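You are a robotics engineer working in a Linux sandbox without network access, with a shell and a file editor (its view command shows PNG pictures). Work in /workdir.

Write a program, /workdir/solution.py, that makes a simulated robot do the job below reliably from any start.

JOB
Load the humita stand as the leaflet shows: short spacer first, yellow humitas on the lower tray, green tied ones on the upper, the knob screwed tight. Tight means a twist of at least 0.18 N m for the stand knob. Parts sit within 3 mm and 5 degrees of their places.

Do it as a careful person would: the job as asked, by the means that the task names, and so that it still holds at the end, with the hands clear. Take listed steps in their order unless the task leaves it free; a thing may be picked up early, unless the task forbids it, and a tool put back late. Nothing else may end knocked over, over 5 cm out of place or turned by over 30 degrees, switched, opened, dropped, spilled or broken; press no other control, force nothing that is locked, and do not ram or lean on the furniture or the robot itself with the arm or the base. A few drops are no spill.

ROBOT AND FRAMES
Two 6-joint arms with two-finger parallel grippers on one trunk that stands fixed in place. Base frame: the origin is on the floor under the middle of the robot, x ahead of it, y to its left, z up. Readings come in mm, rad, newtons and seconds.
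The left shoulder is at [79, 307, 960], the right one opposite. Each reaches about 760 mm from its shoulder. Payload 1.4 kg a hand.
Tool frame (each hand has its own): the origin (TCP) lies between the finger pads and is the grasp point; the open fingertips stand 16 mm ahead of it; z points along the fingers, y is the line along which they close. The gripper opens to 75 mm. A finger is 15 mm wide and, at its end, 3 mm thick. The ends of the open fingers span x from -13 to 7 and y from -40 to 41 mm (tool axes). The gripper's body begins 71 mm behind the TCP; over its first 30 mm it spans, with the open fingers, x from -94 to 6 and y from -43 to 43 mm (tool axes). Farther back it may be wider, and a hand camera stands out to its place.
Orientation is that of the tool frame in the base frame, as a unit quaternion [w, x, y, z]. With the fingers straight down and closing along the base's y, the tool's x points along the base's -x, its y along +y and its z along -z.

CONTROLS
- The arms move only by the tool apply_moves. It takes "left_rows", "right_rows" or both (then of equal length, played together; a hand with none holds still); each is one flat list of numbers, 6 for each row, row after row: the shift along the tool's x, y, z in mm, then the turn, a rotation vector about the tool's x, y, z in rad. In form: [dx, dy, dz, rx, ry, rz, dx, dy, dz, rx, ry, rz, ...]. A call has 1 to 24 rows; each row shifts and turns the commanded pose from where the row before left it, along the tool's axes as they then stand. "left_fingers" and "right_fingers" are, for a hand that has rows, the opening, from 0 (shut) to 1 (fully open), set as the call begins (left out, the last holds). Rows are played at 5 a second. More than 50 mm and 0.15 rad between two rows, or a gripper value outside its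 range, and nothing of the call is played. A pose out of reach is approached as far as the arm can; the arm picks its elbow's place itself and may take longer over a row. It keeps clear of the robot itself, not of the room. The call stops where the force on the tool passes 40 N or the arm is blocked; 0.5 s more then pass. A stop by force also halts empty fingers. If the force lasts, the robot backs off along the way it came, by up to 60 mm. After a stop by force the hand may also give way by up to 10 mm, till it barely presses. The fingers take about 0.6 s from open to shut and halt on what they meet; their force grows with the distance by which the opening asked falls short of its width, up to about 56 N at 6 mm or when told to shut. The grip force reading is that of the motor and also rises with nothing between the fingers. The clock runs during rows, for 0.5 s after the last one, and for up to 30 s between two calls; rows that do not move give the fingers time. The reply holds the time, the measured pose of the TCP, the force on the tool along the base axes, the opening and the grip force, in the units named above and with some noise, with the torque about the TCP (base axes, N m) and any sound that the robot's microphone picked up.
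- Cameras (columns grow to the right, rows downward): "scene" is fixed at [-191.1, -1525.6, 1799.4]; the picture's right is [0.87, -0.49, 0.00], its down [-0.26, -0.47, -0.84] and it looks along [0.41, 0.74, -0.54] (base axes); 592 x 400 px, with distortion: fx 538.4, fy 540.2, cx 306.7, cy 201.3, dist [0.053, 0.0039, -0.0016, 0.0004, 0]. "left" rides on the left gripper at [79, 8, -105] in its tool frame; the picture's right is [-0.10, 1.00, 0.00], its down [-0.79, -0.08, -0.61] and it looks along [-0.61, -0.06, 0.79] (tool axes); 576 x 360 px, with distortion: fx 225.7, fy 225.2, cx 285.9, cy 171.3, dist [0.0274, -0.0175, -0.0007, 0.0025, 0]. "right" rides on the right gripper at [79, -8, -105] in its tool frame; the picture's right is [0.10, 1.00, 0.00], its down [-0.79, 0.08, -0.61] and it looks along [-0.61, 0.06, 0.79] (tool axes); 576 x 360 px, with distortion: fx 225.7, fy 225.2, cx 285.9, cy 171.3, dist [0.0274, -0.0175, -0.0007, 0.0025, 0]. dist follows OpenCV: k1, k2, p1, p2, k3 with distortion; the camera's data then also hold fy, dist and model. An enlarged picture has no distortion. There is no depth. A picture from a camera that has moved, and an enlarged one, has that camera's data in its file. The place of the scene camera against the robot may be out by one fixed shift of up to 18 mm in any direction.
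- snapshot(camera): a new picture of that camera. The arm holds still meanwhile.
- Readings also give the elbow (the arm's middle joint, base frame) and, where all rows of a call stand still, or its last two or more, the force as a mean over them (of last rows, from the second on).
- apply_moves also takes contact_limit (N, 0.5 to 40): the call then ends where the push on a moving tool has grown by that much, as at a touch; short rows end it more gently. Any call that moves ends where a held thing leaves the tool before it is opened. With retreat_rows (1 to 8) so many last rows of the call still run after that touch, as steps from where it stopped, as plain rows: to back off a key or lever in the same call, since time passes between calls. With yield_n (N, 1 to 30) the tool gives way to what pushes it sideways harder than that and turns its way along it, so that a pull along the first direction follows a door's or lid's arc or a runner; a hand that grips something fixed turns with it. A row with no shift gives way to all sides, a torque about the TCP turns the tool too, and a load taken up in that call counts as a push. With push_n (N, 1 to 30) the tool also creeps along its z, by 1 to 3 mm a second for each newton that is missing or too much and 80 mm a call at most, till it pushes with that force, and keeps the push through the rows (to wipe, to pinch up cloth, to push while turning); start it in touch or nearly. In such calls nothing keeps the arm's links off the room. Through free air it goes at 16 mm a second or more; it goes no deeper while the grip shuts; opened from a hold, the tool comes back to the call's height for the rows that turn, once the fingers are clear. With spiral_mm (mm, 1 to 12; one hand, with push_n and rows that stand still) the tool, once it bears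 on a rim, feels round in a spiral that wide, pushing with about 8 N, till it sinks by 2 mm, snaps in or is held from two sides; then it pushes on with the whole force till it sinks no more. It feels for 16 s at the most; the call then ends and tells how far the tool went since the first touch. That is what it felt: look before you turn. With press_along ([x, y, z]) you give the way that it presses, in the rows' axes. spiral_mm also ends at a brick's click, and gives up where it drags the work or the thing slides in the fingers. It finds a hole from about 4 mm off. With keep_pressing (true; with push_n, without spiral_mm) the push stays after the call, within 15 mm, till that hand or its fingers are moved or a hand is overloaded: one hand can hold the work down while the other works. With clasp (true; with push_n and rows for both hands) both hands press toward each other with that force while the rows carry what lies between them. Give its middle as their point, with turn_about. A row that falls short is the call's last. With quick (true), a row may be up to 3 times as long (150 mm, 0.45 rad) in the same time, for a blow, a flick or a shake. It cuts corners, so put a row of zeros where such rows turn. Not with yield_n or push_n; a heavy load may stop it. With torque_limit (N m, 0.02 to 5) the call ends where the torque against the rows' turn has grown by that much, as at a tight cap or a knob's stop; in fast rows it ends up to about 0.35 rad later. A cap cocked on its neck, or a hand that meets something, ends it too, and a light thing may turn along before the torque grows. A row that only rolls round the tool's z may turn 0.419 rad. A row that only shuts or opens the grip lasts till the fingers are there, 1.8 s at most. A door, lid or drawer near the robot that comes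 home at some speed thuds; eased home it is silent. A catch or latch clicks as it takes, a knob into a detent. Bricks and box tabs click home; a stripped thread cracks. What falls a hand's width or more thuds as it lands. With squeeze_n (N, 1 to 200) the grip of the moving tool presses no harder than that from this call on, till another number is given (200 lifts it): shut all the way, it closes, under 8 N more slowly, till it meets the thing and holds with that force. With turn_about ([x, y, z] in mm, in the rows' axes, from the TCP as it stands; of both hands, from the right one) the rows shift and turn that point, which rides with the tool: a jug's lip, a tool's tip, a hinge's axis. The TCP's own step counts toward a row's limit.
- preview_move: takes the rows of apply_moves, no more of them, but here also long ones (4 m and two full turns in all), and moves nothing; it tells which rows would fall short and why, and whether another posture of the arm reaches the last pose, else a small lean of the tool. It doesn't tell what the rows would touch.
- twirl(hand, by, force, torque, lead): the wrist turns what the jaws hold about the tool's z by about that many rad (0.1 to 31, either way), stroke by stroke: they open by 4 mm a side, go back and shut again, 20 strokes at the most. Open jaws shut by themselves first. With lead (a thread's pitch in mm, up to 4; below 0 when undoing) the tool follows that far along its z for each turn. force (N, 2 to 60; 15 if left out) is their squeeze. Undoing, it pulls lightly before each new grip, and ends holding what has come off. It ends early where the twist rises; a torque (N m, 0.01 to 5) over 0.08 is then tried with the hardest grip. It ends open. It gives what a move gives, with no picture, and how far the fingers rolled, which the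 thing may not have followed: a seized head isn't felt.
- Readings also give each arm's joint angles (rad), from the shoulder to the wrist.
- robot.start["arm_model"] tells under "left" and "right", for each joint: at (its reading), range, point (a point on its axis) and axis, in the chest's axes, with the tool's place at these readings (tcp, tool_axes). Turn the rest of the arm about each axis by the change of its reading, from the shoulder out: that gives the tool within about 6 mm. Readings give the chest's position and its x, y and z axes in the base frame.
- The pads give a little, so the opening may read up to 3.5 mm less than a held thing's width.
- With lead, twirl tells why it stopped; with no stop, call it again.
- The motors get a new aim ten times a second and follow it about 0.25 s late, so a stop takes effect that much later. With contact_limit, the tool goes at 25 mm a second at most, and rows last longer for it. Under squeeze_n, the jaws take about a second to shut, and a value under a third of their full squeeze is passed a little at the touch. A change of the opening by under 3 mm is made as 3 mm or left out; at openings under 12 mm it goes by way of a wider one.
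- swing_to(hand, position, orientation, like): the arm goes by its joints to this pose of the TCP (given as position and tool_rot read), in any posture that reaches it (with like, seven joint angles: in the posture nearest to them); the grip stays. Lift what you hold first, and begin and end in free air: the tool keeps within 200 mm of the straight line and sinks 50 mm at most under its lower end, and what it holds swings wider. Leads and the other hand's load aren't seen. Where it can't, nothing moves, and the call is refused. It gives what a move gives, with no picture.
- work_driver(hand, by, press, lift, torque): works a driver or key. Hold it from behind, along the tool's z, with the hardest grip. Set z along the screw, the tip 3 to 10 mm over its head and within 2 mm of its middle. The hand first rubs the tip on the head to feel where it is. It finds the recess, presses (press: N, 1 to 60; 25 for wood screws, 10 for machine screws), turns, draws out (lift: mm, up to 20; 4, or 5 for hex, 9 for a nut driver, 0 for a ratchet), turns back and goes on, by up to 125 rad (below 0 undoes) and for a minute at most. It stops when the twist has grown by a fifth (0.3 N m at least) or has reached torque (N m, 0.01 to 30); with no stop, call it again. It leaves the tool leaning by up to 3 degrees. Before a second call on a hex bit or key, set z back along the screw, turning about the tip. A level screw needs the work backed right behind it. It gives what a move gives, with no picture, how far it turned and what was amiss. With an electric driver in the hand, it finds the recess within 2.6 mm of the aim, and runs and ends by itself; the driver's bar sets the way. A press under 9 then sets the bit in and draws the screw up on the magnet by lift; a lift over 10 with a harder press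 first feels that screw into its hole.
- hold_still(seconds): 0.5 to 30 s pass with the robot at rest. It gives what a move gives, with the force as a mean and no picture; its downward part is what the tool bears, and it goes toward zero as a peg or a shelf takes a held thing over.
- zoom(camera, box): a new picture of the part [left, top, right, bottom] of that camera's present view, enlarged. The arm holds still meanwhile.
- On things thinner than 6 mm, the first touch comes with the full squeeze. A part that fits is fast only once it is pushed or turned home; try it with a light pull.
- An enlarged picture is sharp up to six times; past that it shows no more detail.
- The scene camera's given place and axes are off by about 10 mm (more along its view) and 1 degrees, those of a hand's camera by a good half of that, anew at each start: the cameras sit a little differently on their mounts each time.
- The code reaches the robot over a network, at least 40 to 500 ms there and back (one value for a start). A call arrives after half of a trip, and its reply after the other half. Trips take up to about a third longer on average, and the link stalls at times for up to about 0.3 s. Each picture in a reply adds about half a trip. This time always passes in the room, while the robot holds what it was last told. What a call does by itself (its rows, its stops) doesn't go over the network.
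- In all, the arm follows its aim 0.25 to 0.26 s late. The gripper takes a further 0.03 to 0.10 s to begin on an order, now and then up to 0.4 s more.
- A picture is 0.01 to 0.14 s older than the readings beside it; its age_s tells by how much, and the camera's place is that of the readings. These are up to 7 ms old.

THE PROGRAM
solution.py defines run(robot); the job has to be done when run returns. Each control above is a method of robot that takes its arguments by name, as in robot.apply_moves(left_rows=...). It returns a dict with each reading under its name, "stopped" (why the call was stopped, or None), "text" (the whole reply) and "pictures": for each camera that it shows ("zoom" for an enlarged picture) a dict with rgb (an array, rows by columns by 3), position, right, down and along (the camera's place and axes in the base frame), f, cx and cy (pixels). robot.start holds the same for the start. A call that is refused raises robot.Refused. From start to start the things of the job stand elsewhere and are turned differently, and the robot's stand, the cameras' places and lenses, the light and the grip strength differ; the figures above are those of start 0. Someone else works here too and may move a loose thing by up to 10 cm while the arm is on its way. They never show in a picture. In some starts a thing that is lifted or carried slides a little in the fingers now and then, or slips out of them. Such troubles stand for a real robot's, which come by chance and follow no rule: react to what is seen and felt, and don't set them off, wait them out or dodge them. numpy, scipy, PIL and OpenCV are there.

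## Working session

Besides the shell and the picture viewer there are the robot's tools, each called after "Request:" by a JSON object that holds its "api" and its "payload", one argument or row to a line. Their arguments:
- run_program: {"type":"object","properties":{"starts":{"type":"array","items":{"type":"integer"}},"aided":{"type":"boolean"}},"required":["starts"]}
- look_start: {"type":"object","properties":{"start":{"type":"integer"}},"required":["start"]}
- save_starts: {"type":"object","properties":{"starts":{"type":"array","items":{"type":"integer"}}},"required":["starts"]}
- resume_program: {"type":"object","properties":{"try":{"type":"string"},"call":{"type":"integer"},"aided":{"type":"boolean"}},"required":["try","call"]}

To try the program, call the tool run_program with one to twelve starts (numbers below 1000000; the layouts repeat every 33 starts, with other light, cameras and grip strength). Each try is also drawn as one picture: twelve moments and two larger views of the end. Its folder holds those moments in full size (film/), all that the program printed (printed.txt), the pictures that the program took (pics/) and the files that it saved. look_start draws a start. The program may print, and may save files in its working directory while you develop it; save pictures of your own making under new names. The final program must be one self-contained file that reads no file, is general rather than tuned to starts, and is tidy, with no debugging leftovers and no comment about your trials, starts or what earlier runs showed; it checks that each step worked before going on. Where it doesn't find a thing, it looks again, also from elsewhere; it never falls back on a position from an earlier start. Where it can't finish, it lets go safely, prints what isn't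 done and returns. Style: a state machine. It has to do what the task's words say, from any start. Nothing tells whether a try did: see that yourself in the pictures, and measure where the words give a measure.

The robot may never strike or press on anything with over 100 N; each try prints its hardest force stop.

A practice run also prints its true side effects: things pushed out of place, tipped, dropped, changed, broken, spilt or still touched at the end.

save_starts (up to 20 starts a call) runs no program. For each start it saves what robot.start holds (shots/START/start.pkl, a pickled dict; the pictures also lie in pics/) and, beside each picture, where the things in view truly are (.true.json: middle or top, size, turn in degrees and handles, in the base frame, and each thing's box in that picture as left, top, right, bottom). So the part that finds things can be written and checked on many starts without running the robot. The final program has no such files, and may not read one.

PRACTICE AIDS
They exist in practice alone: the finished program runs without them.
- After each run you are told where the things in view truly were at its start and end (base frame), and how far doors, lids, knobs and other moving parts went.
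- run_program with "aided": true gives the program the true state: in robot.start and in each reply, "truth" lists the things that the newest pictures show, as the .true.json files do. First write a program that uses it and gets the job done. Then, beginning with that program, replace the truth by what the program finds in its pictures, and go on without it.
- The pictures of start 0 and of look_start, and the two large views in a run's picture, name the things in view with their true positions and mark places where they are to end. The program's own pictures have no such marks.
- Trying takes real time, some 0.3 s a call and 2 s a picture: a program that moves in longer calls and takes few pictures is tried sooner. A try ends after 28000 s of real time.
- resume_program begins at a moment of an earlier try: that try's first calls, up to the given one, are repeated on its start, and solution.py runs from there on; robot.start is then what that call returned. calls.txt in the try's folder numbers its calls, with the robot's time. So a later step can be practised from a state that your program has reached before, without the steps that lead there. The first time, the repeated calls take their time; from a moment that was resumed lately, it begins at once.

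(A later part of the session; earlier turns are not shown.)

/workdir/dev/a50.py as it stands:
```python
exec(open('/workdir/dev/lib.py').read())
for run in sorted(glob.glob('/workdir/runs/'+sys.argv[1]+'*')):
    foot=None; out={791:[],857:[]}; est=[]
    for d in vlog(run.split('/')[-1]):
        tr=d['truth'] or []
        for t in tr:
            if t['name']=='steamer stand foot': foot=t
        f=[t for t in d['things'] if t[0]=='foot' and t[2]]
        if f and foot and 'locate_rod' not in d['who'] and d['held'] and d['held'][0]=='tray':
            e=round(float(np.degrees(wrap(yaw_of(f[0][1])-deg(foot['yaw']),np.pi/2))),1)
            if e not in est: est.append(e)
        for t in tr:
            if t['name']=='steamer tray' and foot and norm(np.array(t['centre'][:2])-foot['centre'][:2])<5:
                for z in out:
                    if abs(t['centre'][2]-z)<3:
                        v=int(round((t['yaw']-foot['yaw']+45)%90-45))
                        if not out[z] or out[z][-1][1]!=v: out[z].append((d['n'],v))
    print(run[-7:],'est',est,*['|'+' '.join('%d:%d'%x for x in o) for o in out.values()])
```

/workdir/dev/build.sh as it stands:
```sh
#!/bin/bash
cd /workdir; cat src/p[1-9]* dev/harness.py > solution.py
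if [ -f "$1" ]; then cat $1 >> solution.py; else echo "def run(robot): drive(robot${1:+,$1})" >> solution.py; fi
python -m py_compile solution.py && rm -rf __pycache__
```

```bash
cd /workdir && cat src/p8* && ls runs/029_start20/ck* | tr '\n' ' ' && python dev/a50.py 029
```

```text
# ---------------------------------------------------------------- taking and placing things

# Where a part is tried, one place after the other, till the rod's tip enters it.
PROBES = np.vstack([np.zeros(3), ring(3.3, 0, 6), ring(6.2, 0, 12)])
SHOULDER_PROBES = np.vstack([np.zeros(3), ring(2.3, 0, 6)[[0, 2, 4, 1, 3, 5]]])


class Screwing:
    """Keeps track of the knob on its thread: long strokes while it runs free, small steps at the end."""

    TWIST = 0.27        # N m above that of the running knob, at which it is left

    def __init__(self, gap):
        self.way = gap / THREAD_PITCH * 2 * np.pi       # the turn that should bring it down
        self.turned, self.free, self.wary = 0.0, [0.1], False
        self.seated = None      # how far it had turned when it met the hub
        self.tight = False

    def height(self):
        return max(0.0, self.way - self.turned) * THREAD_PITCH / (2 * np.pi)

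    def hopeful(self):
        return self.turned < self.way + 4 * np.pi

    def step(self):
        """How far the knob may go before the twist is read again."""
        if self.seated:
            return deg(4)
        return deg(12) if self.wary else max(deg(12), self.way - deg(130) - self.turned)

    def note(self, step, torque, stopped):
        """Take in a step and the torque at its end."""
        self.turned += step
        twist = torque - np.median(self.free)
        self.wary = bool(stopped)
        if self.seated:
            self.tight = twist > self.TWIST * (0.7 if self.turned > self.seated + deg(70) else 1)
            self.seated = self.seated if twist > 0.04 else None
        elif twist > 0.08:
            self.seated = self.turned
        elif not stopped:
            self.free.append(torque)


class Hands:
    """Everything that is done with the grippers."""

    def __init__(self, cell, eyes):
        self.cell, self.eyes, self.world = cell, eyes, cell.world

    def rise(self, arm, height, speed=70, wait=0):
        arm.glide(self.world.raised(arm, arm.tool, arm.tool[2, 3] + height), speed, wait)

    def approach(self, arm, thing, grasp):
        """Bring the open hand over a thing, and make sure that it is still there."""
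        world, (wide, close) = self.world, openings(thing.kind)
        for _ in range(2):
            self.eyes.locate(arm, thing, wide)
            T = level(thing.pose) @ grasp
            costs = [crowding_cost(world.changed([thing]), arm, T, opening) for opening in (wide, close)]
            hover = world.raised(arm, T, T[2, 3] + thing.height - GRIPS[thing.kind].corner + 14)
            self.cell.hover(arm, hover, wide if costs[0] < costs[1] + 0.7 else close)
            if not thing.on_table and self.eyes.sight_top_tray(arm):
                break
            seen = self.eyes.remeasure(arm, thing, 5.0)
            if seen is not None:
                thing.pose = seen if thing.kind == 'tray' else shift(*(seen - thing.pose)[:2, 3] / 2) @ thing.pose
                break

    def take(self, arm, thing, grasp, squeeze=None):
        """Close the hand on a thing."""
        grip = GRIPS[thing.kind]
        self.approach(arm, thing, grasp)
        frame, opening = level(thing.pose), arm.opening
        for T in shift(z=[0, 3, 6]) @ frame @ grasp:
            arm.glide(T, 50, wait=1)
            arm.settle(T, level=1.5, height=1.2, turn=deg(1.5), point=PINCH)
            if arm.miss(T, PINCH) > 5:
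                raise Trouble('the hand does not get to the ' + thing.kind)
            arm.rest(2, opening=0, squeeze_n=squeeze or grip.squeeze)
            if arm.width < grip.width + 5:
                break
            arm.rest(2, opening=max(opening, min(75, arm.width + 6)))
        else:
            raise Trouble('the fingers do not close on the ' + thing.kind)
        across = arm.tool[:3, 1]
        frame[:2, 3] -= across[:2] * apply(inv(arm.tool), frame[:3, 3] + (grip.corner + 8) * UP)[1]
        if thing.kind in HUMITAS + ('foot',):
            frame = frame @ spin(2, wrap(heading(across) - yaw_of(frame), np.pi / 2))
        thing.grasp = inv(frame) @ arm.tool
        arm.held, arm.weight = thing, grip.weight
        arm.check_hold()

    def lift(self, arm):
        """Lift the held thing; a tray is first drawn out from under the stand."""
        for tray in self.world.of('tray'):
            away = np.r_[arm.held.xy - tray.xy, 0]
            if tray.fitted and arm.held.kind == 'tray' and norm(away) < TRAYS_APART - 5:
                arm.glide(shift(z=9) @ arm.tool, 30, wait=1)
                arm.glide(shift(*away * (TRAYS_APART / norm(away) - 1)) @ arm.tool, 50, wait=1)
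        self.rise(arm, 25, 50, wait=2)
        self.eyes.inspect(arm)

    def let_go(self, arm, at, rise):
        """Open the fingers and lift the hand off what it held."""
        arm.rest(2, opening=openings(arm.held.kind)[1] + 2)
        thing = arm.part_with()
        if thing.kind == 'foot':
            self.world.move_stand(at)
        thing.pose = at
        self.rise(arm, rise)

    def slide(self, arm, target):
        """Slide the held foot over the table, bearing most of its weight."""
        foot = arm.held
        arm.glide(arm.tool, wait=2)
        for attempt in range(4):
            now = arm.tool @ inv(foot.grasp)
            way = (target - now)[:3, 3] * (1, 1, 0)
            if norm(way) < 3 and abs(wrap(yaw_of(target) - yaw_of(now))) < deg(5):
                break
            arm.push = way / norm(way) * (0.6 + 0.5 * attempt)
            arm.glide(target @ foot.grasp, 45, wait=1)
        self.leave_foot(arm)

    def leave_foot(self, arm):
        arm.weight, arm.push = 0.0, np.zeros(3)
        arm.glide(arm.tool, wait=2)
        at = arm.tool @ inv(arm.held.grasp)
        self.let_go(arm, upright(*at[:2, 3], TABLE, yaw_of(at)), 65)

    def draw_in(self, arm, thing, sense, tilt):
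        """Sweep a far thing nearer."""
        self.eyes.locate(arm, thing, 0)
        for height in (45, 0):
            stroke = sweep(self.world, arm, thing, sense, tilt)
            if not stroke:
                raise Trouble('no room to draw the %s nearer' % thing.kind)
            if height:
                self.cell.hover(arm, self.world.raised(arm, stroke.path[0], stroke.path[0][2, 3] + height))
                seen = self.eyes.remeasure(arm, thing)
                thing.pose = thing.pose if seen is None else seen
        arm.follow(arm.through(shift(z=[25, 10, 0]) @ stroke.path[0]), 40, wait=1)
        arm.settle(stroke.path[0], level=4, height=2, turn=deg(2), point=PINCH, tries=3)
        arm.follow(arm.through(stroke.path), 35, wait=1)
        thing.pose = stroke.target
        arm.follow(arm.through(shift(z=[0, 15, 50]) @ arm.tool @ shift(x=-10, z=-8)), 50)

    def carry(self, arm, target, height):
        """Bring the held thing to some height over a target."""
        T = target @ arm.held.grasp
        self.cell.hover(arm, self.world.raised(arm, T, T[2, 3] + height, 0))
        self.eyes.inspect(arm)

    def set_down(self, arm, target):
        """Lower the held thing to a target on the table beneath it, and let go."""
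        thing = arm.held
        T = shift(z=4 if thing.kind in HUMITAS else 1.2) @ target @ thing.grasp
        arm.glide(shift(z=6) @ T, 50, wait=1)
        arm.glide(T, 30, wait=1)
        arm.settle(T, 3.0, 1.5, point=apply(inv(thing.grasp), (0, 0, 5)))
        if thing.kind == 'tray':
            arm.weight = 0.0
            arm.glide(shift(z=-1.5) @ arm.tool, 20, wait=1)
        self.leave(arm, target[2, 3])

    def leave(self, arm, z):
        """Let the held thing come to rest at a height, and lift the hand clear of it."""
        at, kind = arm.tool @ inv(arm.held.grasp), arm.held.kind
        self.let_go(arm, upright(*at[:2, 3], z, yaw_of(at)), arm.held.height - GRIPS[kind].corner + 14)

    def put(self, arm, target):
        """Put the held thing down on the table."""
        way = (arm.tool @ inv(arm.held.grasp) - target)[:3, 3]
        if norm(way[:2]) > 15 or way[2] > 40:
            self.carry(arm, target, 30)
        self.set_down(arm, target)

    def lay(self, arm, pocket):
        """Lay the held humita in a pocket of the top tray, looking at the tray anew after each step down."""
        tray, humita = self.world.top_tray(), arm.held
        self.carry(arm, tray.pose @ pocket, 36)
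        centre = apply(inv(humita.grasp), (0, 0, 5))
        ahead = np.sign(humita.grasp[1, 1]) * (1.1 - 1.7 * lean(humita.grasp))      # it lands so far beyond its place

        def aim(height):
            return shift(z=height) @ tray.pose @ pocket @ shift(x=-ahead) @ humita.grasp

        self.eyes.sight_top_tray(arm)
        arm.glide(aim(10), 50, wait=1)
        arm.settle(aim(10), level=2.0, height=3, point=centre, tries=3)
        arm.glide(aim(4), 30, wait=1)
        for _ in range(3):
            arm.settle(aim(4), level=0.9, height=2.0, point=centre, tries=4)
            if not self.eyes.sight_top_tray(arm) or arm.miss(aim(4), centre, axes=2) < 1.0:
                break
        floor = (tray.pose @ pocket)[2, 3]
        if (arm.tool @ inv(humita.grasp))[2, 3] > floor + 12:
            raise Trouble('the %s does not go down into its pocket' % humita.kind)
        self.leave(arm, floor)

    def sink(self, arm, seat, z, slack):
        """Lower the held part along the rod to a height, pressing lightly if need be. True if it got there."""
        for force in (0.0, 2.0):
            arm.push = -force * UP
            arm.glide(shift(z=z - seat[2, 3]) @ seat @ arm.held.grasp, 25, wait=1)
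            arm.push = np.zeros(3)
            if (arm.tool @ inv(arm.held.grasp))[2, 3] < z + slack:
                return True
        return False

    def find_tip(self, arm, seat):
        """Lower the held part over the rod's tip, feeling round for it. Returns the seat as it was felt."""
        thing = arm.held
        depth, slack = (8.5, 5.0) if thing.kind == 'knob' else (12.0, 6.0)
        self.carry(arm, over_rod(seat), 6)
        for probe in shift(*PROBES.T) @ seat:
            above = over_rod(probe) @ thing.grasp
            arm.glide(above, 30, wait=1)
            arm.settle(above, level=0.7, height=3, turn=deg(0.7), point=inv(thing.grasp)[:3, 3])
            if self.sink(arm, probe, TABLE + ROD_TOP - depth, slack):
                return probe
            arm.glide(above, 30)
        raise Trouble('the %s does not go over the rod' % thing.kind)

    def rub(self, arm, seat, azimuth):
        """Push the held part slowly to and fro across the rod, bearing on it lightly and turning it a little."""
        height, commands = (arm.tool @ inv(arm.held.grasp))[2, 3] - 6, []
        for a, yaw in zip(azimuth + deg([0, 180, 60, 240, 120, 300]), deg([3, -3, 6, -6, 9, 0])):
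            q = arm.cal.joints(shift(z=height - seat[2, 3]) @ seat @ spin(2, yaw) @ arm.held.grasp)
            for force in (0.8, 1.8, 2.8, 2.8):
                arm.push = np.array([force * np.cos(a), force * np.sin(a), -0.4])
                commands.append(q + arm.sag(q))
        arm.push = np.zeros(3)
        arm.send(commands + [q + arm.sag(q)], 1)

    def pass_shoulder(self, arm, seat):
        """Get the held part from the round stud onto the square rod. Returns the seat as it was felt."""
        for k, probe in enumerate(shift(*SHOULDER_PROBES.T) @ seat):
            if k:
                arm.glide(shift(z=TABLE + 137 - seat[2, 3]) @ probe @ arm.held.grasp, 25, wait=1)
            if self.sink(arm, probe, TABLE + 118, 5.0):
                return probe
            self.rub(arm, probe, deg(30) * k)
            if self.sink(arm, probe, TABLE + 118, 5.0):
                return probe
        return None

    def thread(self, arm, seat):
        """Lower the held spacer or tray down the rod."""
        thing = arm.held
        felt = self.pass_shoulder(arm, self.find_tip(arm, seat))
        end = release_pose(thing.kind, shift(z=1.5) @ seat, thing.grasp)[2, 3]
        for z in [z for z in TABLE + np.array([95, 70]) if z > end + 6] + [end] if felt is not None else ():
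            felt = shift(*(arm.tool @ inv(thing.grasp) - felt)[:2, 3] / 2) @ felt
            if not self.sink(arm, felt, z, 5.0):
                self.rub(arm, felt, 0.0)
                if not self.sink(arm, felt, z, 7.0):
                    felt = None
                    break
        if felt is None:
            arm.glide(over_rod(seat) @ thing.grasp, 25)
            raise Trouble('the %s sticks on the rod' % thing.kind)
        self.let_go(arm, seat, TABLE + ROD_TOP + 25 - arm.tool[2, 3])

    def turn_tray(self, arm, tray, grasp, yaw):
        """Take the top tray by its hub, and turn it in its play on the rod to a yaw."""
        self.take(arm, tray, grasp, 15)
        arm.part_with()
        for attempt in range(3):
            seen = self.eyes.sight_top_tray(arm)
            miss, hub = wrap(yaw - yaw_of(tray.pose), np.pi / 2), shift(*tray.pose[:3, 3])
            if attempt and not seen or abs(miss) < deg(0.4):
                break
            T = hub @ spin(2, miss) @ inv(hub) @ arm.tool
            arm.glide(T, 25, wait=1)
            arm.settle(T, level=1.5, height=2.5, turn=deg(0.5), point=PINCH, tries=2)
        arm.rest(3, opening=openings('tray')[1] + 2)
        self.rise(arm, TABLE + ROD_TOP + 25 - arm.tool[2, 3])

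    def roll(self, arm, centre, grasp, start, end, speed=200, wait=0, **options):
        """Swing the hand round the knob's axis. Returns why it was stopped, or None."""
        yaws = np.linspace(start, end, int(abs(end - start) / deg(4)) + 2)[1:]
        return arm.follow(arm.through(centre @ spin(2, yaws) @ grasp), speed, wait, **options)

    def start_knob(self, arm, seat):
        """Set the held knob on the stud, and give it a first turn."""
        first, last = widest_turn(self.world, arm, over_rod(seat), arm.held.grasp)
        last = max(last, first - 4 * KNOB_FACE)
        felt = self.find_tip(arm, seat @ spin(2, first)) @ spin(2, -first)
        arm.push = -2.0 * UP
        self.roll(arm, felt @ shift(z=THREAD_LENGTH), arm.held.grasp, first, last, 150)
        arm.push = np.zeros(3)
        arm.glide(arm.tool, wait=1)
        self.let_go(arm, seat @ shift(z=THREAD_LENGTH), 35)

    def screw(self, arm, centre, grasp, first, stroke, gap):
        """Turn the knob clockwise, stroke by stroke, till it is tight; gap is how high it stands now."""
        wide, screwing = openings('knob')[0], Screwing(gap)
        start = centre @ shift(z=gap) @ spin(2, first) @ grasp
        self.cell.hover(arm, self.world.raised(arm, start, start[2, 3] + 30), wide)
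        arm.glide(start, 50, wait=2)
        while screwing.hopeful():
            arm.rest(2, opening=0, squeeze_n=32)
            if abs(arm.width - GRIPS['knob'].width) > 4:
                raise Trouble('the knob is not between the fingers')
            yaw = first
            while yaw > first - stroke + 0.01 and not screwing.tight:
                step, quick = min(screwing.step(), yaw - first + stroke), screwing.step() > deg(20)
                arm.push = -2.0 * UP * (screwing.turned < 2 * np.pi)
                stopped = self.roll(arm, centre @ shift(z=screwing.height()), grasp, yaw, yaw - step,
                                    *(220, 0) if quick else (120, 2), **({'torque_limit': 0.25} if quick else {}))
                arm.push = np.zeros(3)
                step = wrap(yaw - yaw_of(arm.tool @ inv(grasp))) if stopped else step
                screwing.note(step, arm.moment[2], stopped)
                yaw -= step
            here = centre @ shift(z=screwing.height())
            if screwing.seated:
                self.roll(arm, here, grasp, yaw, yaw + deg(2.5), 100)
            arm.rest(2, opening=wide)
            if screwing.tight:
                break
            self.roll(arm, here, grasp, yaw, first, 250, 1)
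        self.rise(arm, 35)
        if not screwing.tight:
            raise Trouble('the knob does not get tight')

    def withdraw(self, arm, places):
        """Get the hand free. What it holds goes to the first of the places that it gets to, or else straight down."""
        arm.push = np.zeros(3)
        if not arm.held:
            arm.rest(2, opening=min(75, max(arm.opening, arm.width + 12)))
            return self.rise(arm, 50)
        if arm.held.kind == 'foot':
            return self.leave_foot(arm)
        for place in places:
            try:
                return self.put(arm, place)
            except Trouble:
                if not arm.held:
                    raise
        at = arm.tool @ inv(arm.held.grasp)
        z = self.world.support(arm.held.kind, at)[0]
        arm.follow(arm.through(shift(z=np.linspace(0, z + 2 - at[2, 3], 12)) @ arm.tool), 40, wait=2)
        return self.leave(arm, z)
runs/029_start20/ck_0000.pkl runs/029_start20/ck_0083.pkl runs/029_start20/ck_0108.pkl runs/029_start20/ck_0117.pkl runs/029_start20/ck_0127.pkl runs/029_start20/ck_0139.pkl runs/029_start20/ck_0148.pkl runs/029_start20/ck_0164.pkl runs/029_start20/ck_0177.pkl runs/029_start20/ck_0190.pkl runs/029_start20/ck_0206.pkl runs/029_start20/ck_0221.pkl runs/029_start20/ck_0237.pkl runs/029_start20/ck_0246.pkl runs/029_start20/ck_0264.pkl runs/029_start20/ck_0274.pkl runs/029_start20/ck_0298.pkl runs/029_start20/ck_0310.pkl runs/029_start20/ck_0323.pkl runs/029_start20/ck_0333.pkl runs/029_start20/ck_0349.pkl runs/029_start20/ck_0358.pkl runs/029_start20/ck_0375.pkl runs/029_start20/ck_0385.pkl runs/029_start20/ck_0399.pkl runs/029_start20/ck_0418.pkl runs/029_start20/ck_0436.pkl runs/029_start20/ck_0450.pkl runs/029_start20/ck_0465.pkl runs/029_start20/ck_0481.pkl runs/029_start20/ck_0497.pkl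 runs/029_start20/ck_0507.pkl runs/029_start20/ck_0525.pkl runs/029_start20/ck_0538.pkl runs/029_start20/ck_0555.pkl runs/029_start20/ck_0567.pkl runs/029_start20/ck_0580.pkl runs/029_start20/ck_0590.pkl runs/029_start20/ck_0606.pkl runs/029_start20/ck_0620.pkl runs/029_start20/ck_0635.pkl runs/029_start20/ck_0774.pkl runs/029_start20/ck_0786.pkl start19 est [-0.9, -0.4] |322:0 529:1 570:0 665:-1 |757:0 904:-1 949:0 1068:-1
start20 est [-0.0, -0.2] |237:-3 |465:0 492:-1 517:0
start21 est [0.0, -0.7] |211:0 |462:0 597:-1 680:0
start23 est [-0.3, -0.2] |213:0 |404:0
start25 est [0.3, -0.2] |269:0 |501:0 528:1 532:0
start26 est [0.0, -0.7] |274:0 |498:-3 544:-4 612:-3
start27 est [-0.4, -0.6] |205:0 270:1 301:0 |415:0
start28 est [-0.3] |297:0 320:1 374:0 380:-1 396:0 |528:0 849:-1
start29 est [0.1, -0.5] |231:1 284:0 |418:0 488:1 491:0 546:-2
start30 est [-0.2, -0.5] |299:0 376:1 381:4 434:3 |500:0 600:-1 627:-2 631:-3 650:-2
start31 est [-0.8, -1.0] |209:-1 |484:-1 551:0
_start4 est [-0.2, -0.3] |252:0 308:1 368:0 |499:0
```

```bash
cd /workdir && cat src/p6*
```

```text
# ---------------------------------------------------------------- planning

PINCH = np.array([-1.0, 0.0, 9.0])      # the middle of the fingertips' pads
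# Width between the fingers, height of their lowest corner, squeeze, weight, preferred tilt.
Grip = collections.namedtuple('Grip', 'width corner squeeze weight tilt')
GRIPS = {'foot': Grip(10, 96, 60, 9.5, 40), 'tray': Grip(27, 9, 60, 3.1, 42),
         'short spacer': Grip(24, 5, 30, 0.4, 42), 'long spacer': Grip(24, 13, 30, 0.6, 25),
         'knob': Grip(35, 15, 30, 0.3, 25),
         'yellow humita': Grip(44, 7.5, 4.5, 0.8, 10), 'green humita': Grip(44, 7.5, 4.5, 0.8, 10)}
# The leaflet's order, with the height at which each part sits on the stand.
STEPS = [('short spacer', 14.0), ('tray', 36.0), ('yellow humita', 36.0 + TRAY_FLOOR), ('long spacer', 66.0),
         ('tray', 102.0), ('green humita', 102.0 + TRAY_FLOOR), ('knob', 132.0)]
OVER_FENCES = 13.0      # height of the fingers' lowest corner for a thing on a tray
THREAD_PITCH, THREAD_LENGTH = 1.25, 7.5
KNOB_FACE = deg(36)     # from one flat of the knob's head to the next
NEVER = 1000.0
TRAYS_APART = 252.0     # from here on, one tray can pass another
Transfer = collections.namedtuple('Transfer', 'cost arm thing grasp target')
Sweep = collections.namedtuple('Sweep', 'cost arm thing sense tilt target path')


def level(T):
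    return upright(T[0, 3], T[1, 3], T[2, 3], yaw_of(T))


def turns(kind):
    """The turns about the vertical that leave such a thing looking the same."""
    count = 2 if kind in HUMITAS else 4 if kind in ('foot', 'tray') else 24
    return spin(2, np.arange(count) * 2 * np.pi / count)


def lean(grasp):
    """How far the fingers lean from the vertical of the thing that they hold."""
    return np.arctan2(-grasp[..., 2, 0], -grasp[..., 2, 2])


def lane(a, b, radius):
    """The prism that a disc sweeps on its way between two places."""
    return (*(a + b) / 2, heading(b - a), norm(b - a) / 2, 0, radius, 0)


def over_rod(seat):
    """The pose at which a part that is to sit here waits above the rod's tip."""
    return shift(z=TABLE + ROD_TOP + 7 - seat[..., 2, 3]) @ seat


def release_pose(kind, seat, grasp):
    """How far a part can be lowered on the rod before the rod's tip nears the hand's body."""
    tilt = lean(grasp)
    free = (64 - 5 * np.abs(np.sin(tilt))) / np.maximum(np.cos(tilt), 0.1)
    pinch = grasp[..., 2, :3] @ PINCH + grasp[..., 2, 3]
    return shift(z=np.maximum(0, TABLE + ROD_TOP - free - pinch - seat[..., 2, 3])) @ seat


def reach_cost(arm, T):
    """How awkward tool poses are for an arm."""
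    q = arm.cal.joints(T)
    room = np.delete(np.minimum(q - Q_MIN, Q_MAX - q), 2, -1).min(-1)
    elbow, body = q[..., 2], body_gap(arm.side, q)
    return (np.maximum(0, 1.0 - elbow) ** 2 * 4 + np.maximum(0, Q_MIN[2] + 0.05 - elbow) * 25
            + np.maximum(0, 0.2 - room) ** 2 * 15 + 0.15 * q[..., 4] ** 2 + 0.05 * q[..., 5] ** 2
            + np.maximum(0, 25 - body) ** 2 / 200
            + NEVER * ((room < 0.02) | (elbow < 0.38) | (elbow > Q_MAX[2] - 0.1) | (body < 8)))


def crowding_cost(world, arm, T, opening):
    """How near the arm comes to other things, at these tool poses and on its way down to them."""
    spheres = arm_spheres(arm.side, T, opening)
    flat = [TABLE_PRISM] + [t.prisms()[0] for t in world.of('board', 'tray', 'foot')]
    flat = [p for p in flat if p[6] < max(T[..., 2, 3].min(), TABLE + 12)]
    tall = [p for p in world.prisms() if p not in flat + BODY_PRISMS]
    ends = (hand_spheres(arm.side, opening)[:, 2] > -15).nonzero()[0]
    tips, rest = sphere_gap(spheres[..., ends, :], flat), sphere_gap(np.delete(spheres, ends, -2), flat)
    others = np.minimum(sphere_gap(spheres, tall), rest)
    return np.maximum(0, 14 - others) ** 2 / 60 + NEVER * ((others < 3) | (tips < 0.5))


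def openings(kind):
    """Openings for taking a thing: the usual one and a close one."""
    return GRIPS[kind].width + 20, GRIPS[kind].width + 9


def grasp_of(kind, azimuth, tilt):
    """The tool's pose in a thing's frame, with the fingers' lowest corner at the height that suits the thing."""
    height = GRIPS[kind].corner + 7 * np.cos(tilt) + np.where(tilt > 0, 8, -12) * np.sin(tilt)
    return shift(z=height) @ pointing(azimuth, tilt) @ shift(*-PINCH)


def grasps(world, arm, thing):
    """The grasps by which an arm can take a thing from where it is, with their costs."""
    if thing.grasp is not None:
        held = [thing.grasp] if arm.held is thing else []
        return np.reshape(held, (-1, 4, 4)), np.zeros(len(held))
    grip, frame = GRIPS[thing.kind], level(thing.pose)
    count = 2 if thing.kind in HUMITAS else 24
    azimuth, tilt, extra = grid(np.arange(count) * 2 * np.pi / count,
                                deg(np.arange(-20, 71 if thing.kind == 'foot' else 61, 5)),
                                [0, 3.5] if thing.on_table else [max(0, OVER_FENCES - grip.corner)])
    options = shift(z=extra) @ grasp_of(thing.kind, azimuth, tilt)
    cost = reach_cost(arm, frame @ options) + ((tilt - deg(grip.tilt)) / deg(35)) ** 2 * 0.5 + 0.15 * extra
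    for T in arm.failures:
        apart = inv(T) @ frame @ options
        cost += 1.5 * ((norm(apart[:, :3, 3], axis=1) < 20) & (norm(turn_of(apart), axis=1) < deg(13)))
    if thing.kind == 'foot':
        cost += 0.8 * np.abs(wrap(azimuth, np.pi / 2))
    options, cost = options[cost < NEVER], cost[cost < NEVER]
    if len(cost):
        others = world.changed([thing])
        wide, close = (crowding_cost(others, arm, frame @ options, opening) for opening in openings(thing.kind))
        cost += np.minimum(wide, close + 0.7)
    return options[cost < NEVER], cost[cost < NEVER]


def best_placing(world, arm, thing, options, cost, targets, on_rod=False):
    """The cheapest of these grasps together with one of the target poses, or None."""
    targets = (np.reshape(targets, (-1, 1, 4, 4)) @ turns(thing.kind)).reshape(-1, 4, 4)
    which, where = grid(np.arange(len(options)), np.arange(len(targets)))
    toward = (targets[where, :3, :3] @ options[which, :3, 1:2])[..., 0]
    ahead = np.cross(targets[where, :3, 3] - shoulder(arm.side), toward)[:, 2] > -150
    which, where = which[ahead], where[ahead]
    if not len(which):
        return None
    low = high = targets[where]
    if on_rod:
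        low, high = release_pose(thing.kind, low, options[which]), over_rod(low)
    else:
        high = shift(z=15) @ low
    cost = cost[which] + np.maximum(reach_cost(arm, low @ options[which]), reach_cost(arm, high @ options[which]))
    order = np.argsort(cost)[:150]
    order = order[cost[order] < NEVER]
    if not len(order):
        return None
    stack = [t for t in world.of('foot', 'tray', *SPACERS) if on_rod and norm(t.xy - targets[0, :2, 3]) < 10]
    cost = cost[order] + crowding_cost(world.changed([thing] + stack), arm,
                                       shift(z=4) @ low[order] @ options[which[order]], openings(thing.kind)[1])
    best = order[cost.argmin()]
    return Transfer(cost.min(), arm, thing, options[which[best]], targets[where[best]]) if cost.min() < NEVER else None


def widest_turn(world, arm, centre, grasp):
    """The longest clockwise turn that an arm can give the knob with this grasp, as its first and last yaw."""
    yaws = deg(np.arange(360, -360, -4.0))
    poses = centre @ spin(2, yaws) @ grasp
    q = arm.cal.joints(poses)
    room = np.delete(np.minimum(q - Q_MIN, Q_MAX - q), 2, -1).min(-1)
    good = ((room > 0.1) & (q[:, 2] > 0.7) & (body_gap(arm.side, q) > 20)
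            & (world.clearance(arm, poses, 56, without=world.of('knob', 'foot')) > 8))
    run = max((list(run) for ok, run in itertools.groupby(range(len(yaws)), good.__getitem__) if ok),
              key=len, default=[len(yaws) // 2])
    return yaws[run[0]], yaws[run[-1]]


def knob_strokes(world, arms, centre):
    """The arm and grasp that turn the knob best, the yaw at which a stroke begins, and how far it goes."""
    options = []
    for arm, tilt in itertools.product(arms, np.arange(5, 51, 5)):
        grasp = grasp_of('knob', 0.0, deg(tilt))
        first, last = widest_turn(world, arm, centre, grasp)
        stroke = min(4, (first - last + 0.01) // KNOB_FACE) * KNOB_FACE
        merit = stroke + 0.1 * min(first - last - stroke, 0.7) - 0.006 * abs(tilt - GRIPS['knob'].tilt)
        options.append((merit, arm, grasp, (first + last + stroke) / 2, stroke))
    best = max(options, key=lambda option: option[0])
    if not best[-1]:
        raise Trouble('no arm can turn the knob')
    return best[1:]


def best_grasp(world, arms, thing):
    """The arm and grasp that take a thing most easily, or None."""
    holds = [(cost, arm, grasp) for arm in arms for grasp, cost in zip(*grasps(world, arm, thing))]
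    return min(holds, key=lambda hold: hold[0])[1:] if holds else None


def cheapest(transfers):
    return min(filter(None, transfers), key=lambda t: t.cost, default=None)


def direct(world, arms, thing, targets, on_rod=False):
    """The best way to bring a thing to one of the targets in one go, or None."""
    return cheapest(best_placing(world, arm, thing, *grasps(world, arm, thing), targets, on_rod) for arm in arms)


def free_places(world, thing, keep_out):
    """Poses at which a thing could be put down, with the room round each."""
    yaws = deg(np.arange(0, 180, 15)) if thing.kind in HUMITAS else [0.0]
    x, y, yaw = grid(np.arange(200, world.back, 15.0), np.arange(-660, 661, 15.0), yaws)
    near = np.hypot(x - 60, np.abs(y) - 300)
    keep = (near > 230) & (near < 640) & (world.inside_table(np.c_[x, y]) > 30)
    places = upright(x[keep], y[keep], TABLE, yaw[keep])
    rim = apply(places, thing.rim()[::2])
    solid = [p for t in world.things if t is not thing and t.kind != 'board' for p in t.prisms()[:1]]
    room = np.minimum(side_gaps(rim, solid + keep_out).min(1), world.inside_table(rim).min(1) + 5)
    room = np.minimum(room, side_gaps(places[:, :2, 3], solid + keep_out))
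    boards = side_gaps(rim, [b.prisms()[0] for b in world.of('board')] + BODY_PRISMS)
    on_board = boards.max(1) < (2 if thing.kind in HUMITAS else -5)
    places[on_board, 2, 3] += 6
    if thing.kind in SPACERS:       # they mirror the wood, and hardly show on it
        room[on_board] = np.minimum(room[on_board], 15)
    good = (room > 14) & (on_board | (boards.min(1) > 7))
    return places[good], room[good]


def set_aside(world, arms, thing, keep_out, onward):
    """The best way to put a thing down elsewhere; onward(thing) is the cost of going on from there."""
    places, room = free_places(world, thing, keep_out)
    holds = {arm: grasps(world, arm, thing) for arm in arms}
    found = []
    for first, second in itertools.product([arm for arm in arms if len(holds[arm][1])], arms):
        guess = np.maximum(0, 35 - room) / 15 + norm(places[:, :2, 3] - thing.xy, axis=1) / 500
        for arm in (first, second):
            way = places[:, :2, 3] - shoulder(arm.side)[:2]
            askew = wrap(yaw_of(places) - heading(way), np.pi) * (thing.kind in HUMITAS)
            guess += np.maximum(0, norm(way, axis=1) + 70 * askew ** 2 - 480) ** 2 / 6000 + 0.2 * askew ** 2
        for _ in range(6):
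            if not len(guess) or guess.min() > 12:
                break
            k = guess.argmin()
            transfer = best_placing(world, first, thing, *holds[first], places[k])
            if transfer:
                cost = transfer.cost + max(0, 35 - room[k]) / 15 + norm(places[k, :2, 3] - thing.xy) / 500
                found.append(transfer._replace(cost=cost + onward(Thing(thing.kind, transfer.target))))
            guess[norm(places[:, :2, 3] - places[k, :2, 3], axis=1) < 40] = NEVER
    best = cheapest(found)
    return best if best and best.cost < NEVER else None


def remoteness(xy):
    return min(norm(xy - shoulder(side)[:2]) for side in SIGN)


def sweep(world, arm, thing, sense, tilt):
    """How the shut fingers, lying on their side, can push a far round thing sideways and ever more inward, or None."""
    xy, radius = thing.xy, SHAPES[thing.kind][0][2]
    hand = (shift(y=-sense * (radius + 7), z=GRIPS[thing.kind].corner + 7) @ pointing(0, tilt)
            @ spin(2, sense * np.pi / 2) @ shift(z=-16))
    solid = [t.prisms()[0] for t in world.things if t is not thing]
    run_up = shift(*shoulder(arm.side)) @ spin(2, -0.023 * sense) @ shift(*-shoulder(arm.side))
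    path, turn = [], 0.0
    while remoteness(xy) > 675 and len(path) < 40:
        turns = np.clip(turn + deg(np.arange(5, -3, -1)), 0, deg(35))
        frames = upright(*xy, TABLE, heading(xy - shoulder(arm.side)[:2]) + sense * turns)
        poses = frames @ shift(x=min(5 + 0.3 * len(path), 11)) @ hand
        k = np.argmax(arm.cal.joints(poses)[:, 2] > 0.44)
        steps = [poses[k]] if path else [run_up @ poses[k], poses[k]]
        if (not arm.reaches(poses[k]) or side_gaps(xy, solid) < radius + 14
                or world.clearance(arm, np.array(steps), 0, [thing]).min() < 6):
            break
        path, turn, xy = path + steps, turns[k], xy + 6 * sense * frames[k, :2, 1]
    if remoteness(xy) > remoteness(thing.xy) - 12:
        return None
    return Sweep(DETOUR + (remoteness(xy) - 670) / 5, arm, thing, sense, tilt, upright(*xy, TABLE), np.array(path))


DETOUR = 3.0        # what one more transfer is worth


class Plan:
    """Chooses each next transfer for a stand that is to be loaded at a given spot."""

    def __init__(self, world, arms, spot):
        self.world, self.arms, self.spot = world, arms, spot

    def step(self):
        """The index of the leaflet's step that is due; one past the last when all parts are on."""
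        needed = collections.Counter()
        for k, (kind, _) in enumerate(STEPS):
            needed[kind] += 4 if kind in HUMITAS else 1
            if sum(t.fitted for t in self.world.of(kind)) < needed[kind]:
                return k
        return len(STEPS)

    def due(self):
        """The kind of part that is to go on next, or None."""
        return STEPS[self.step()][0] if self.step() < len(STEPS) else None

    def targets(self, kind):
        """The free places on the stand for the next thing of this kind."""
        trays = sorted((t for t in self.world.of('tray') if t.fitted), key=lambda t: t.pose[2, 3])
        height = [z for k, z in STEPS if k == kind][len(trays) if kind == 'tray' else 0]
        if kind not in HUMITAS:
            return np.array([self.spot @ shift(z=height)])
        tier = HUMITAS.index(kind)
        tray = level(trays[tier].pose) if tier < len(trays) else self.spot @ shift(z=height - TRAY_FLOOR)
        return np.array([T for T in tray @ POCKETS
                         if all(norm(t.xy - T[:2, 3]) > 30 for t in self.world.of(kind) if t.fitted)])

    def world_for(self, kind):
        """The world with as much of the stand as will be there when such a thing is due."""
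        stand = [Thing('foot', self.spot)]
        if kind not in ('short spacer', 'tray'):
            stand.append(Thing('tray', self.spot @ shift(z=116 if kind in ('green humita', 'knob') else 52)))
        return self.world.changed(self.world.on_stand(), stand)

    def keep_out(self, kind):
        """Where such a thing may not lie: at the stand's spot, and on the foot's way there."""
        return [(*self.spot[:2, 3], 0, 0, 0, 85 if kind == 'short spacer' else 125, 0)] + [
            lane(foot.xy, self.spot[:2, 3], 80) for foot in self.world.loose('foot')]

    def onward(self, thing, source):
        """The cost of taking a thing from its place to the stand, when its turn has come."""
        holds = [(arm, *grasps(self.world_for(thing.kind).changed([source]), arm, thing)) for arm in self.arms]
        costs = []
        for target in self.targets(thing.kind):
            transfer = cheapest(best_placing(World(back=self.world.back), arm, thing, options, cost, target,
                                             thing.kind not in HUMITAS) for arm, options, cost in holds)
            costs.append(transfer.cost if transfer else NEVER)
        if any(len(cost) for _, _, cost in holds) and min(costs) >= NEVER:
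            return 3 * DETOUR
        return min(costs)

    def aside(self, thing, keep_out=(), helps=lambda moved: True):
        return set_aside(self.world, self.arms, thing, self.keep_out(thing.kind) + list(keep_out),
                         lambda moved: self.onward(moved, thing) if helps(moved) else NEVER)

    def in_the_way(self):
        """Things that lie where the stand will be, or that could not be taken once it is there."""
        found = []
        for thing in self.world.loose(*SMALL):
            if side_gaps(apply(thing.pose, thing.rim()), self.keep_out(thing.kind)).min() < 5:
                found.append(thing)
            else:
                alone = self.world_for(thing.kind).changed(self.world.loose(*SMALL))
                now = self.world.changed(self.world.loose(*SMALL))
                later, sooner = (min(grasps(w, arm, thing)[1].min(initial=NEVER) for arm in self.arms)
                                 for w in (alone, now))
                if later > sooner + 2 * DETOUR:
                    found.append(thing)
        return sorted(found, key=lambda t: t.xy[0])

    def clearing(self, things):
        """A way to set one of these things aside, or None."""
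        return next(filter(None, map(self.aside, things)), None)

    def within_reach(self, thing, without=(), plus=()):
        return any(len(grasps(self.world.changed(without, plus), arm, thing)[1]) for arm in self.arms)

    def too_far(self):
        """The spacers and the knob, as far as no hand gets to them."""
        return [t for t in self.world.loose(*SPACERS, 'knob')
                if remoteness(t.xy) > 680 and not self.within_reach(t, self.world.things)]

    def unblock(self, things):
        """Set aside a neighbour that keeps the hand from one of these things."""
        for thing in things:
            neighbours = [t for t in self.world.loose(*SMALL) if t is not thing and norm(t.xy - thing.xy) < 260]
            if self.within_reach(thing) or not self.within_reach(thing, neighbours):
                continue
            for group in itertools.chain(*(itertools.combinations(neighbours, count) for count in (1, 2))):
                if self.within_reach(thing, group):
                    transfer = cheapest(self.aside(t, [(*thing.xy, 0, 0, 0, 200, 0)],
                                                   lambda moved: self.within_reach(thing, group, [moved]))
                                        for t in group)
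                    if transfer:
                        return transfer
        raise Trouble('no way to move the ' + things[0].kind)

    def bring(self, things, targets):
        """The next transfer that brings one of these things to a target, and whether it gets there."""
        kind = things[0].kind
        on_rod = kind not in HUMITAS
        best = cheapest(direct(self.world, self.arms, t, targets, on_rod) for t in things)
        if best and best.cost < 2 * DETOUR:
            return best, True

        def onward(thing, source):
            transfer = direct(self.world.changed([source]), self.arms, thing, targets, on_rod)
            return transfer.cost if transfer else NEVER

        relay = cheapest(set_aside(self.world, self.arms, t, self.keep_out(kind), lambda moved: onward(moved, t))
                         for t in things)
        if best and (not relay or best.cost < relay.cost + DETOUR):
            return best, True
        return relay or self.unblock(things), False

    def placing_foot(self):
        """The next transfer toward having the foot at its spot, and whether it is that last one."""
        things = self.in_the_way()
        if things:
            return self.clearing(things) or self.unblock(things), False
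        foot, = self.world.of('foot')
        transfer = direct(self.world, self.arms, foot, self.spot)
        return (transfer, True) if transfer else (self.unblock([foot]), False)

    def loading(self):
        """The next transfer toward the leaflet's step that is due, and whether it ends on the stand."""
        kind = self.due()
        targets, things = self.targets(kind), self.world.loose(kind)
        for thing in self.world.loose(*SMALL):
            if not thing.on_table and thing.kind == kind:
                return self.bring([thing], targets[norm(targets[:, :2, 3] - thing.xy, axis=1).argmin()])
            if not thing.on_table:
                return self.aside(thing) or self.unblock([thing]), False
        if not things:
            raise Trouble('cannot find the ' + kind)
        away = [min(norm(T[:3, 3] - shoulder(arm.side)) for arm in self.arms) for T in targets]
        if kind == 'tray':
            beneath = [t for t in things if norm(t.xy - self.spot[:2, 3]) < TRAYS_APART]
            barring = [min(things, key=lambda t: norm(t.xy - far.xy)) for far in self.too_far()]
            things = beneath or barring or things
        return self.bring(things, targets[np.argmax(away)])

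    def next(self):
        """What is to be done next, and whether a part gets to its place by that."""
        drawing = cheapest(sweep(self.world, *option) for option in
                           itertools.product(self.arms, self.too_far(), (1, -1), deg([60, 63, 66])))
        errand = drawing or self.due() == 'tray' and not self.world.top_tray() and self.clearing(self.in_the_way())
        if errand:
            return errand, False
        return self.placing_foot() if self.world.loose('foot') else self.loading()


def rehearse(world, arms, spot, limit):
    """The cost of the whole job with the stand at this spot, as far as it stays under a limit."""
    world = World([copy.copy(t) for t in world.things], world.back, world.corners)
    plan, total = Plan(world, arms, spot), 0.0
    if not world.loose('foot'):
        world.move_stand(spot)
    try:
        while total < limit and plan.due():
            transfer, arrives = plan.next()
            transfer.thing.pose, transfer.thing.fitted = transfer.target, arrives
            total += transfer.cost + DETOUR
    except Trouble:
        pass
    return NEVER - plan.step() if plan.due() else total


def stand_spots(world, arms):
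    """Spots for the stand, the most promising first."""
    x, y = grid(np.arange(250, world.back, 8.0), np.arange(-640, 641, 8.0))
    xy = np.c_[x, y]
    away = np.array([norm(xy - shoulder(arm.side)[:2], axis=1) for arm in arms])
    trays = np.sort(np.array([norm(xy - t.xy, axis=1) for t in world.of('tray')]), 0)
    good = (world.inside_table(xy) > 80) & (trays[0] > 205) & (trays[1] > 255) & (away.min(0) < 600)
    xy, away = xy[good], away[:, good]
    ways = np.linspace(xy, world.of('foot')[0].xy, 12, endpoint=False)
    good = side_gaps(ways, [t.prisms()[0] for t in world.of('board', 'tray')]).min(0) > 78
    xy, away, ways = xy[good], away[:, good], ways[:, good]
    guess = (np.maximum(0, away.min(0) - 440) ** 2 + np.maximum(0, 400 - away.min(0)) ** 2) / 900
    for thing in world.of(*SMALL, 'tray'):
        far = np.array([norm(thing.xy - shoulder(arm.side)[:2]) for arm in arms])[:, None]
        limits = (580, 540) if thing.kind in HUMITAS else (700, 630)
        relayed = ((far > limits[0]) | (away > limits[1])).all(0)
        apart = side_gaps(ways, thing.prisms()[:1])
        blocking = ((apart[0] < 130) | (apart.min(0) < 85)) & (thing.kind != 'tray')
        guess += (relayed | blocking) * DETOUR * (4 if thing.kind == 'tray' else 1.5)
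    while len(guess) and guess.min() < NEVER:
        k = guess.argmin()
        bearings = np.array([heading(xy[k] - shoulder(arm.side)[:2]) for arm in arms])
        share = np.exp(-np.maximum(0, away[:, k] - away[:, k].min()) / 60)
        yield upright(*xy[k], TABLE, np.angle((share * np.exp(4j * bearings)).sum()) / 4 + np.pi / 4)
        guess[norm(xy - xy[k], axis=1) < 45] = NEVER


def choose_spot(world, arms):
    best, least = None, NEVER + 1
    for count, spot in enumerate(itertools.islice(stand_spots(world, arms), 12)):
        if count > 3 and least < NEVER / 2:
            break
        cost = rehearse(world, arms, spot, min(least, 130))
        if cost < least:
            best, least = spot, cost
    if best is None:
        raise Trouble('no room for the stand')
    return best
```

```bash
cd /workdir && dev/build.sh "resume='029_start20/ck_0399.pkl',stop=lambda j,s:j.reviewed" && tail -2 solution.py
```

```text
    for t in job.world.things: t.__dict__.setdefault('tries',t.__dict__.get('layings',0))
def run(robot): drive(robot,resume='029_start20/ck_0399.pkl',stop=lambda j,s:j.reviewed)
```

Request:
{"api": "resume_program", "payload": {
  "try": "029_start20",
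  "call": 399,
  "aided": true
}}

```text
start 20: the program ran to its end; ended at 683 s after 39 calls; force stops 0; side effects: none; picture: runs/030_start20/film.png
truly, at the start (base frame, mm): steamer stand foot middle [664.0, 67.0, 813.0], turned 105.0 degrees; short spacer middle [514.0, 83.0, 751.0], turned -147.0 degrees; steamer tray middle [626.0, 307.0, 755.0], turned 175.0 degrees; cheese humita middle [370.0, 146.0, 758.0], turned 32.0 degrees; cheese humita middle [376.0, 256.0, 758.0], turned -160.0 degrees; cheese humita middle [406.0, 327.0, 758.0], turned 3.0 degrees; cheese humita middle [345.0, 421.0, 756.0], turned -89.0 degrees; long spacer middle [635.0, -60.0, 758.0], turned 71.0 degrees; steamer tray middle [649.0, -281.0, 755.0], turned -86.0 degrees; sweet humita middle [488.0, -18.0, 756.0], turned 6.0 degrees; sweet humita middle [429.0, -138.0, 758.0], turned 35.0 degrees; sweet humita middle [383.0, -250.0, 758.0], turned 75.0 degrees; sweet humita middle [358.0, -367.0, 757.0], turned -89.0 degrees; stand knob middle [378.0, 60.0, 756.0], turned 170.0 degrees; cheese humita board middle [407.0, 288.0, 743.0], turned -89.0 degrees; sweet humita board middle [412.0, -195.0, 743.0], turned -90.0 degrees
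truly, at the end (base frame, mm): steamer stand foot middle [529.0, 87.0, 813.0], turned 107.0 degrees; short spacer middle [529.0, 86.0, 765.0], turned -141.0 degrees; steamer tray middle [530.0, 87.0, 791.0], turned -163.0 degrees; cheese humita middle [601.0, 109.0, 791.0], turned -73.0 degrees; cheese humita middle [509.0, 157.0, 791.0], turned -164.0 degrees; cheese humita middle [459.0, 66.0, 791.0], turned -73.0 degrees; cheese humita middle [550.0, 15.0, 792.0], turned -164.0 degrees; long spacer middle [635.0, -60.0, 758.0], turned 71.0 degrees; steamer tray middle [649.0, -281.0, 755.0], turned -86.0 degrees; sweet humita middle [516.0, 447.0, 752.0], turned 29.0 degrees; sweet humita middle [429.0, -138.0, 758.0], turned 35.0 degrees; sweet humita middle [383.0, -250.0, 758.0], turned 75.0 degrees; sweet humita middle [358.0, -367.0, 757.0], turned -89.0 degrees; stand knob middle [378.0, 60.0, 756.0], turned 170.0 degrees; cheese humita board middle [407.0, 288.0, 743.0], turned -89.0 degrees; sweet humita board middle [412.0, -195.0, 743.0], turned -90.0 degrees
```

```bash
cd /workdir; cut -c1-220 runs/030_start20/log.txt
```

```text
#### call 399 t=0 real 0 cpu 1 choose
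#### call 399 t=0 real 0 cpu 1 review
  tray 401 [-0.7  0.3 -0.3] [ 0.1  0.1 -0.1] 65 z 35.8 tilt 0.1
  meas 402 [-0.8 -0.1  0.5] [ 6.3  1.  -0.5] 1.00
  POCKET [-0.9 -0.6] -0.22 share 0.37
  tray 404 [ 0.5 -0.4 -0.1] [-0.2 -0.  -0.1] 82 z 35.7 tilt 0.1
  meas 405 [-0.  -0.3  0.2] [ 0.3 -0.4 -0.4] 1.00
  POCKET [1.4 0.2] 0.02 share 0.47
  tray 407 [0.6 0.2 0.6] [ 0.  -0.1  0.1] 97 z 36.3 tilt 0.1
  meas 408 [ 0.1 -0.7  0.2] [-4.1 -0.7  0.3] 1.00
  tray 410 [-0.2  0.1 -0.2] [ 0.1  0.1 -0.1] 104 z 36.1 tilt 0.0
  meas 411 [-0.2  1.2  1.2] [ 2.6 -1.9  1. ] 1.00
  POCKET [-1.1  0.5] -0.05 share 0.53
  tray 413 [-0.4  0.   0. ] [ 0.1 -0.   0.1] 95 z 36.1 tilt 0.1
  meas 414 [-0.2  0.3  0. ] [ 0.8 -0.1 -0.1] 1.00
  POCKET [ 0.2 -0. ] 0.66 share 0.13
#### call 414 t=644 real 26 cpu 2 square_tray
  edges 419 [-0.1  1.   0.5] [ 0.   0.  -0.3] 0.42
  tray 421 [ 0.6 -0.2  0.5] [-0.1 -0.   0.2] 81 z 36.6 tilt 0.0
== square right tilt 50 miss 2.44 stefo 529,87,813 107  | stetr 529,87,791 -166  | stetr 649,-281,755 -86 
  tray 423 [-0.1  0.2 -0.2] [-0.  0.  0.] 81 z 36.4 tilt 0.0
  meas 424 [0. 0. 0.] [0. 0. 0.] 80
  tray 427 [0.5 0.6 0.1] [-0.1  0.1  0. ] 33 z 36.5 tilt 0.2
  gripped 430 26.60 14.30 [ 0.8  0.1 -0.1] [-0.4 -0.1 -0.2]
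  tray 431 NONE 0 z 36.5 tilt 0.2
  tray 434 NONE 0 z 36.5 tilt 0.2
#### call 436 t=680 real 108 cpu 4 square_tray
  tray 438 [-0.3 -0.8  0.1] [-0.  -0.1  2.4] 79 z 36.6 tilt 0.1
#### call 438 t=683 real 112 cpu 4 choose
#### end call 438 t=683 real 112 done False troubles 0
```

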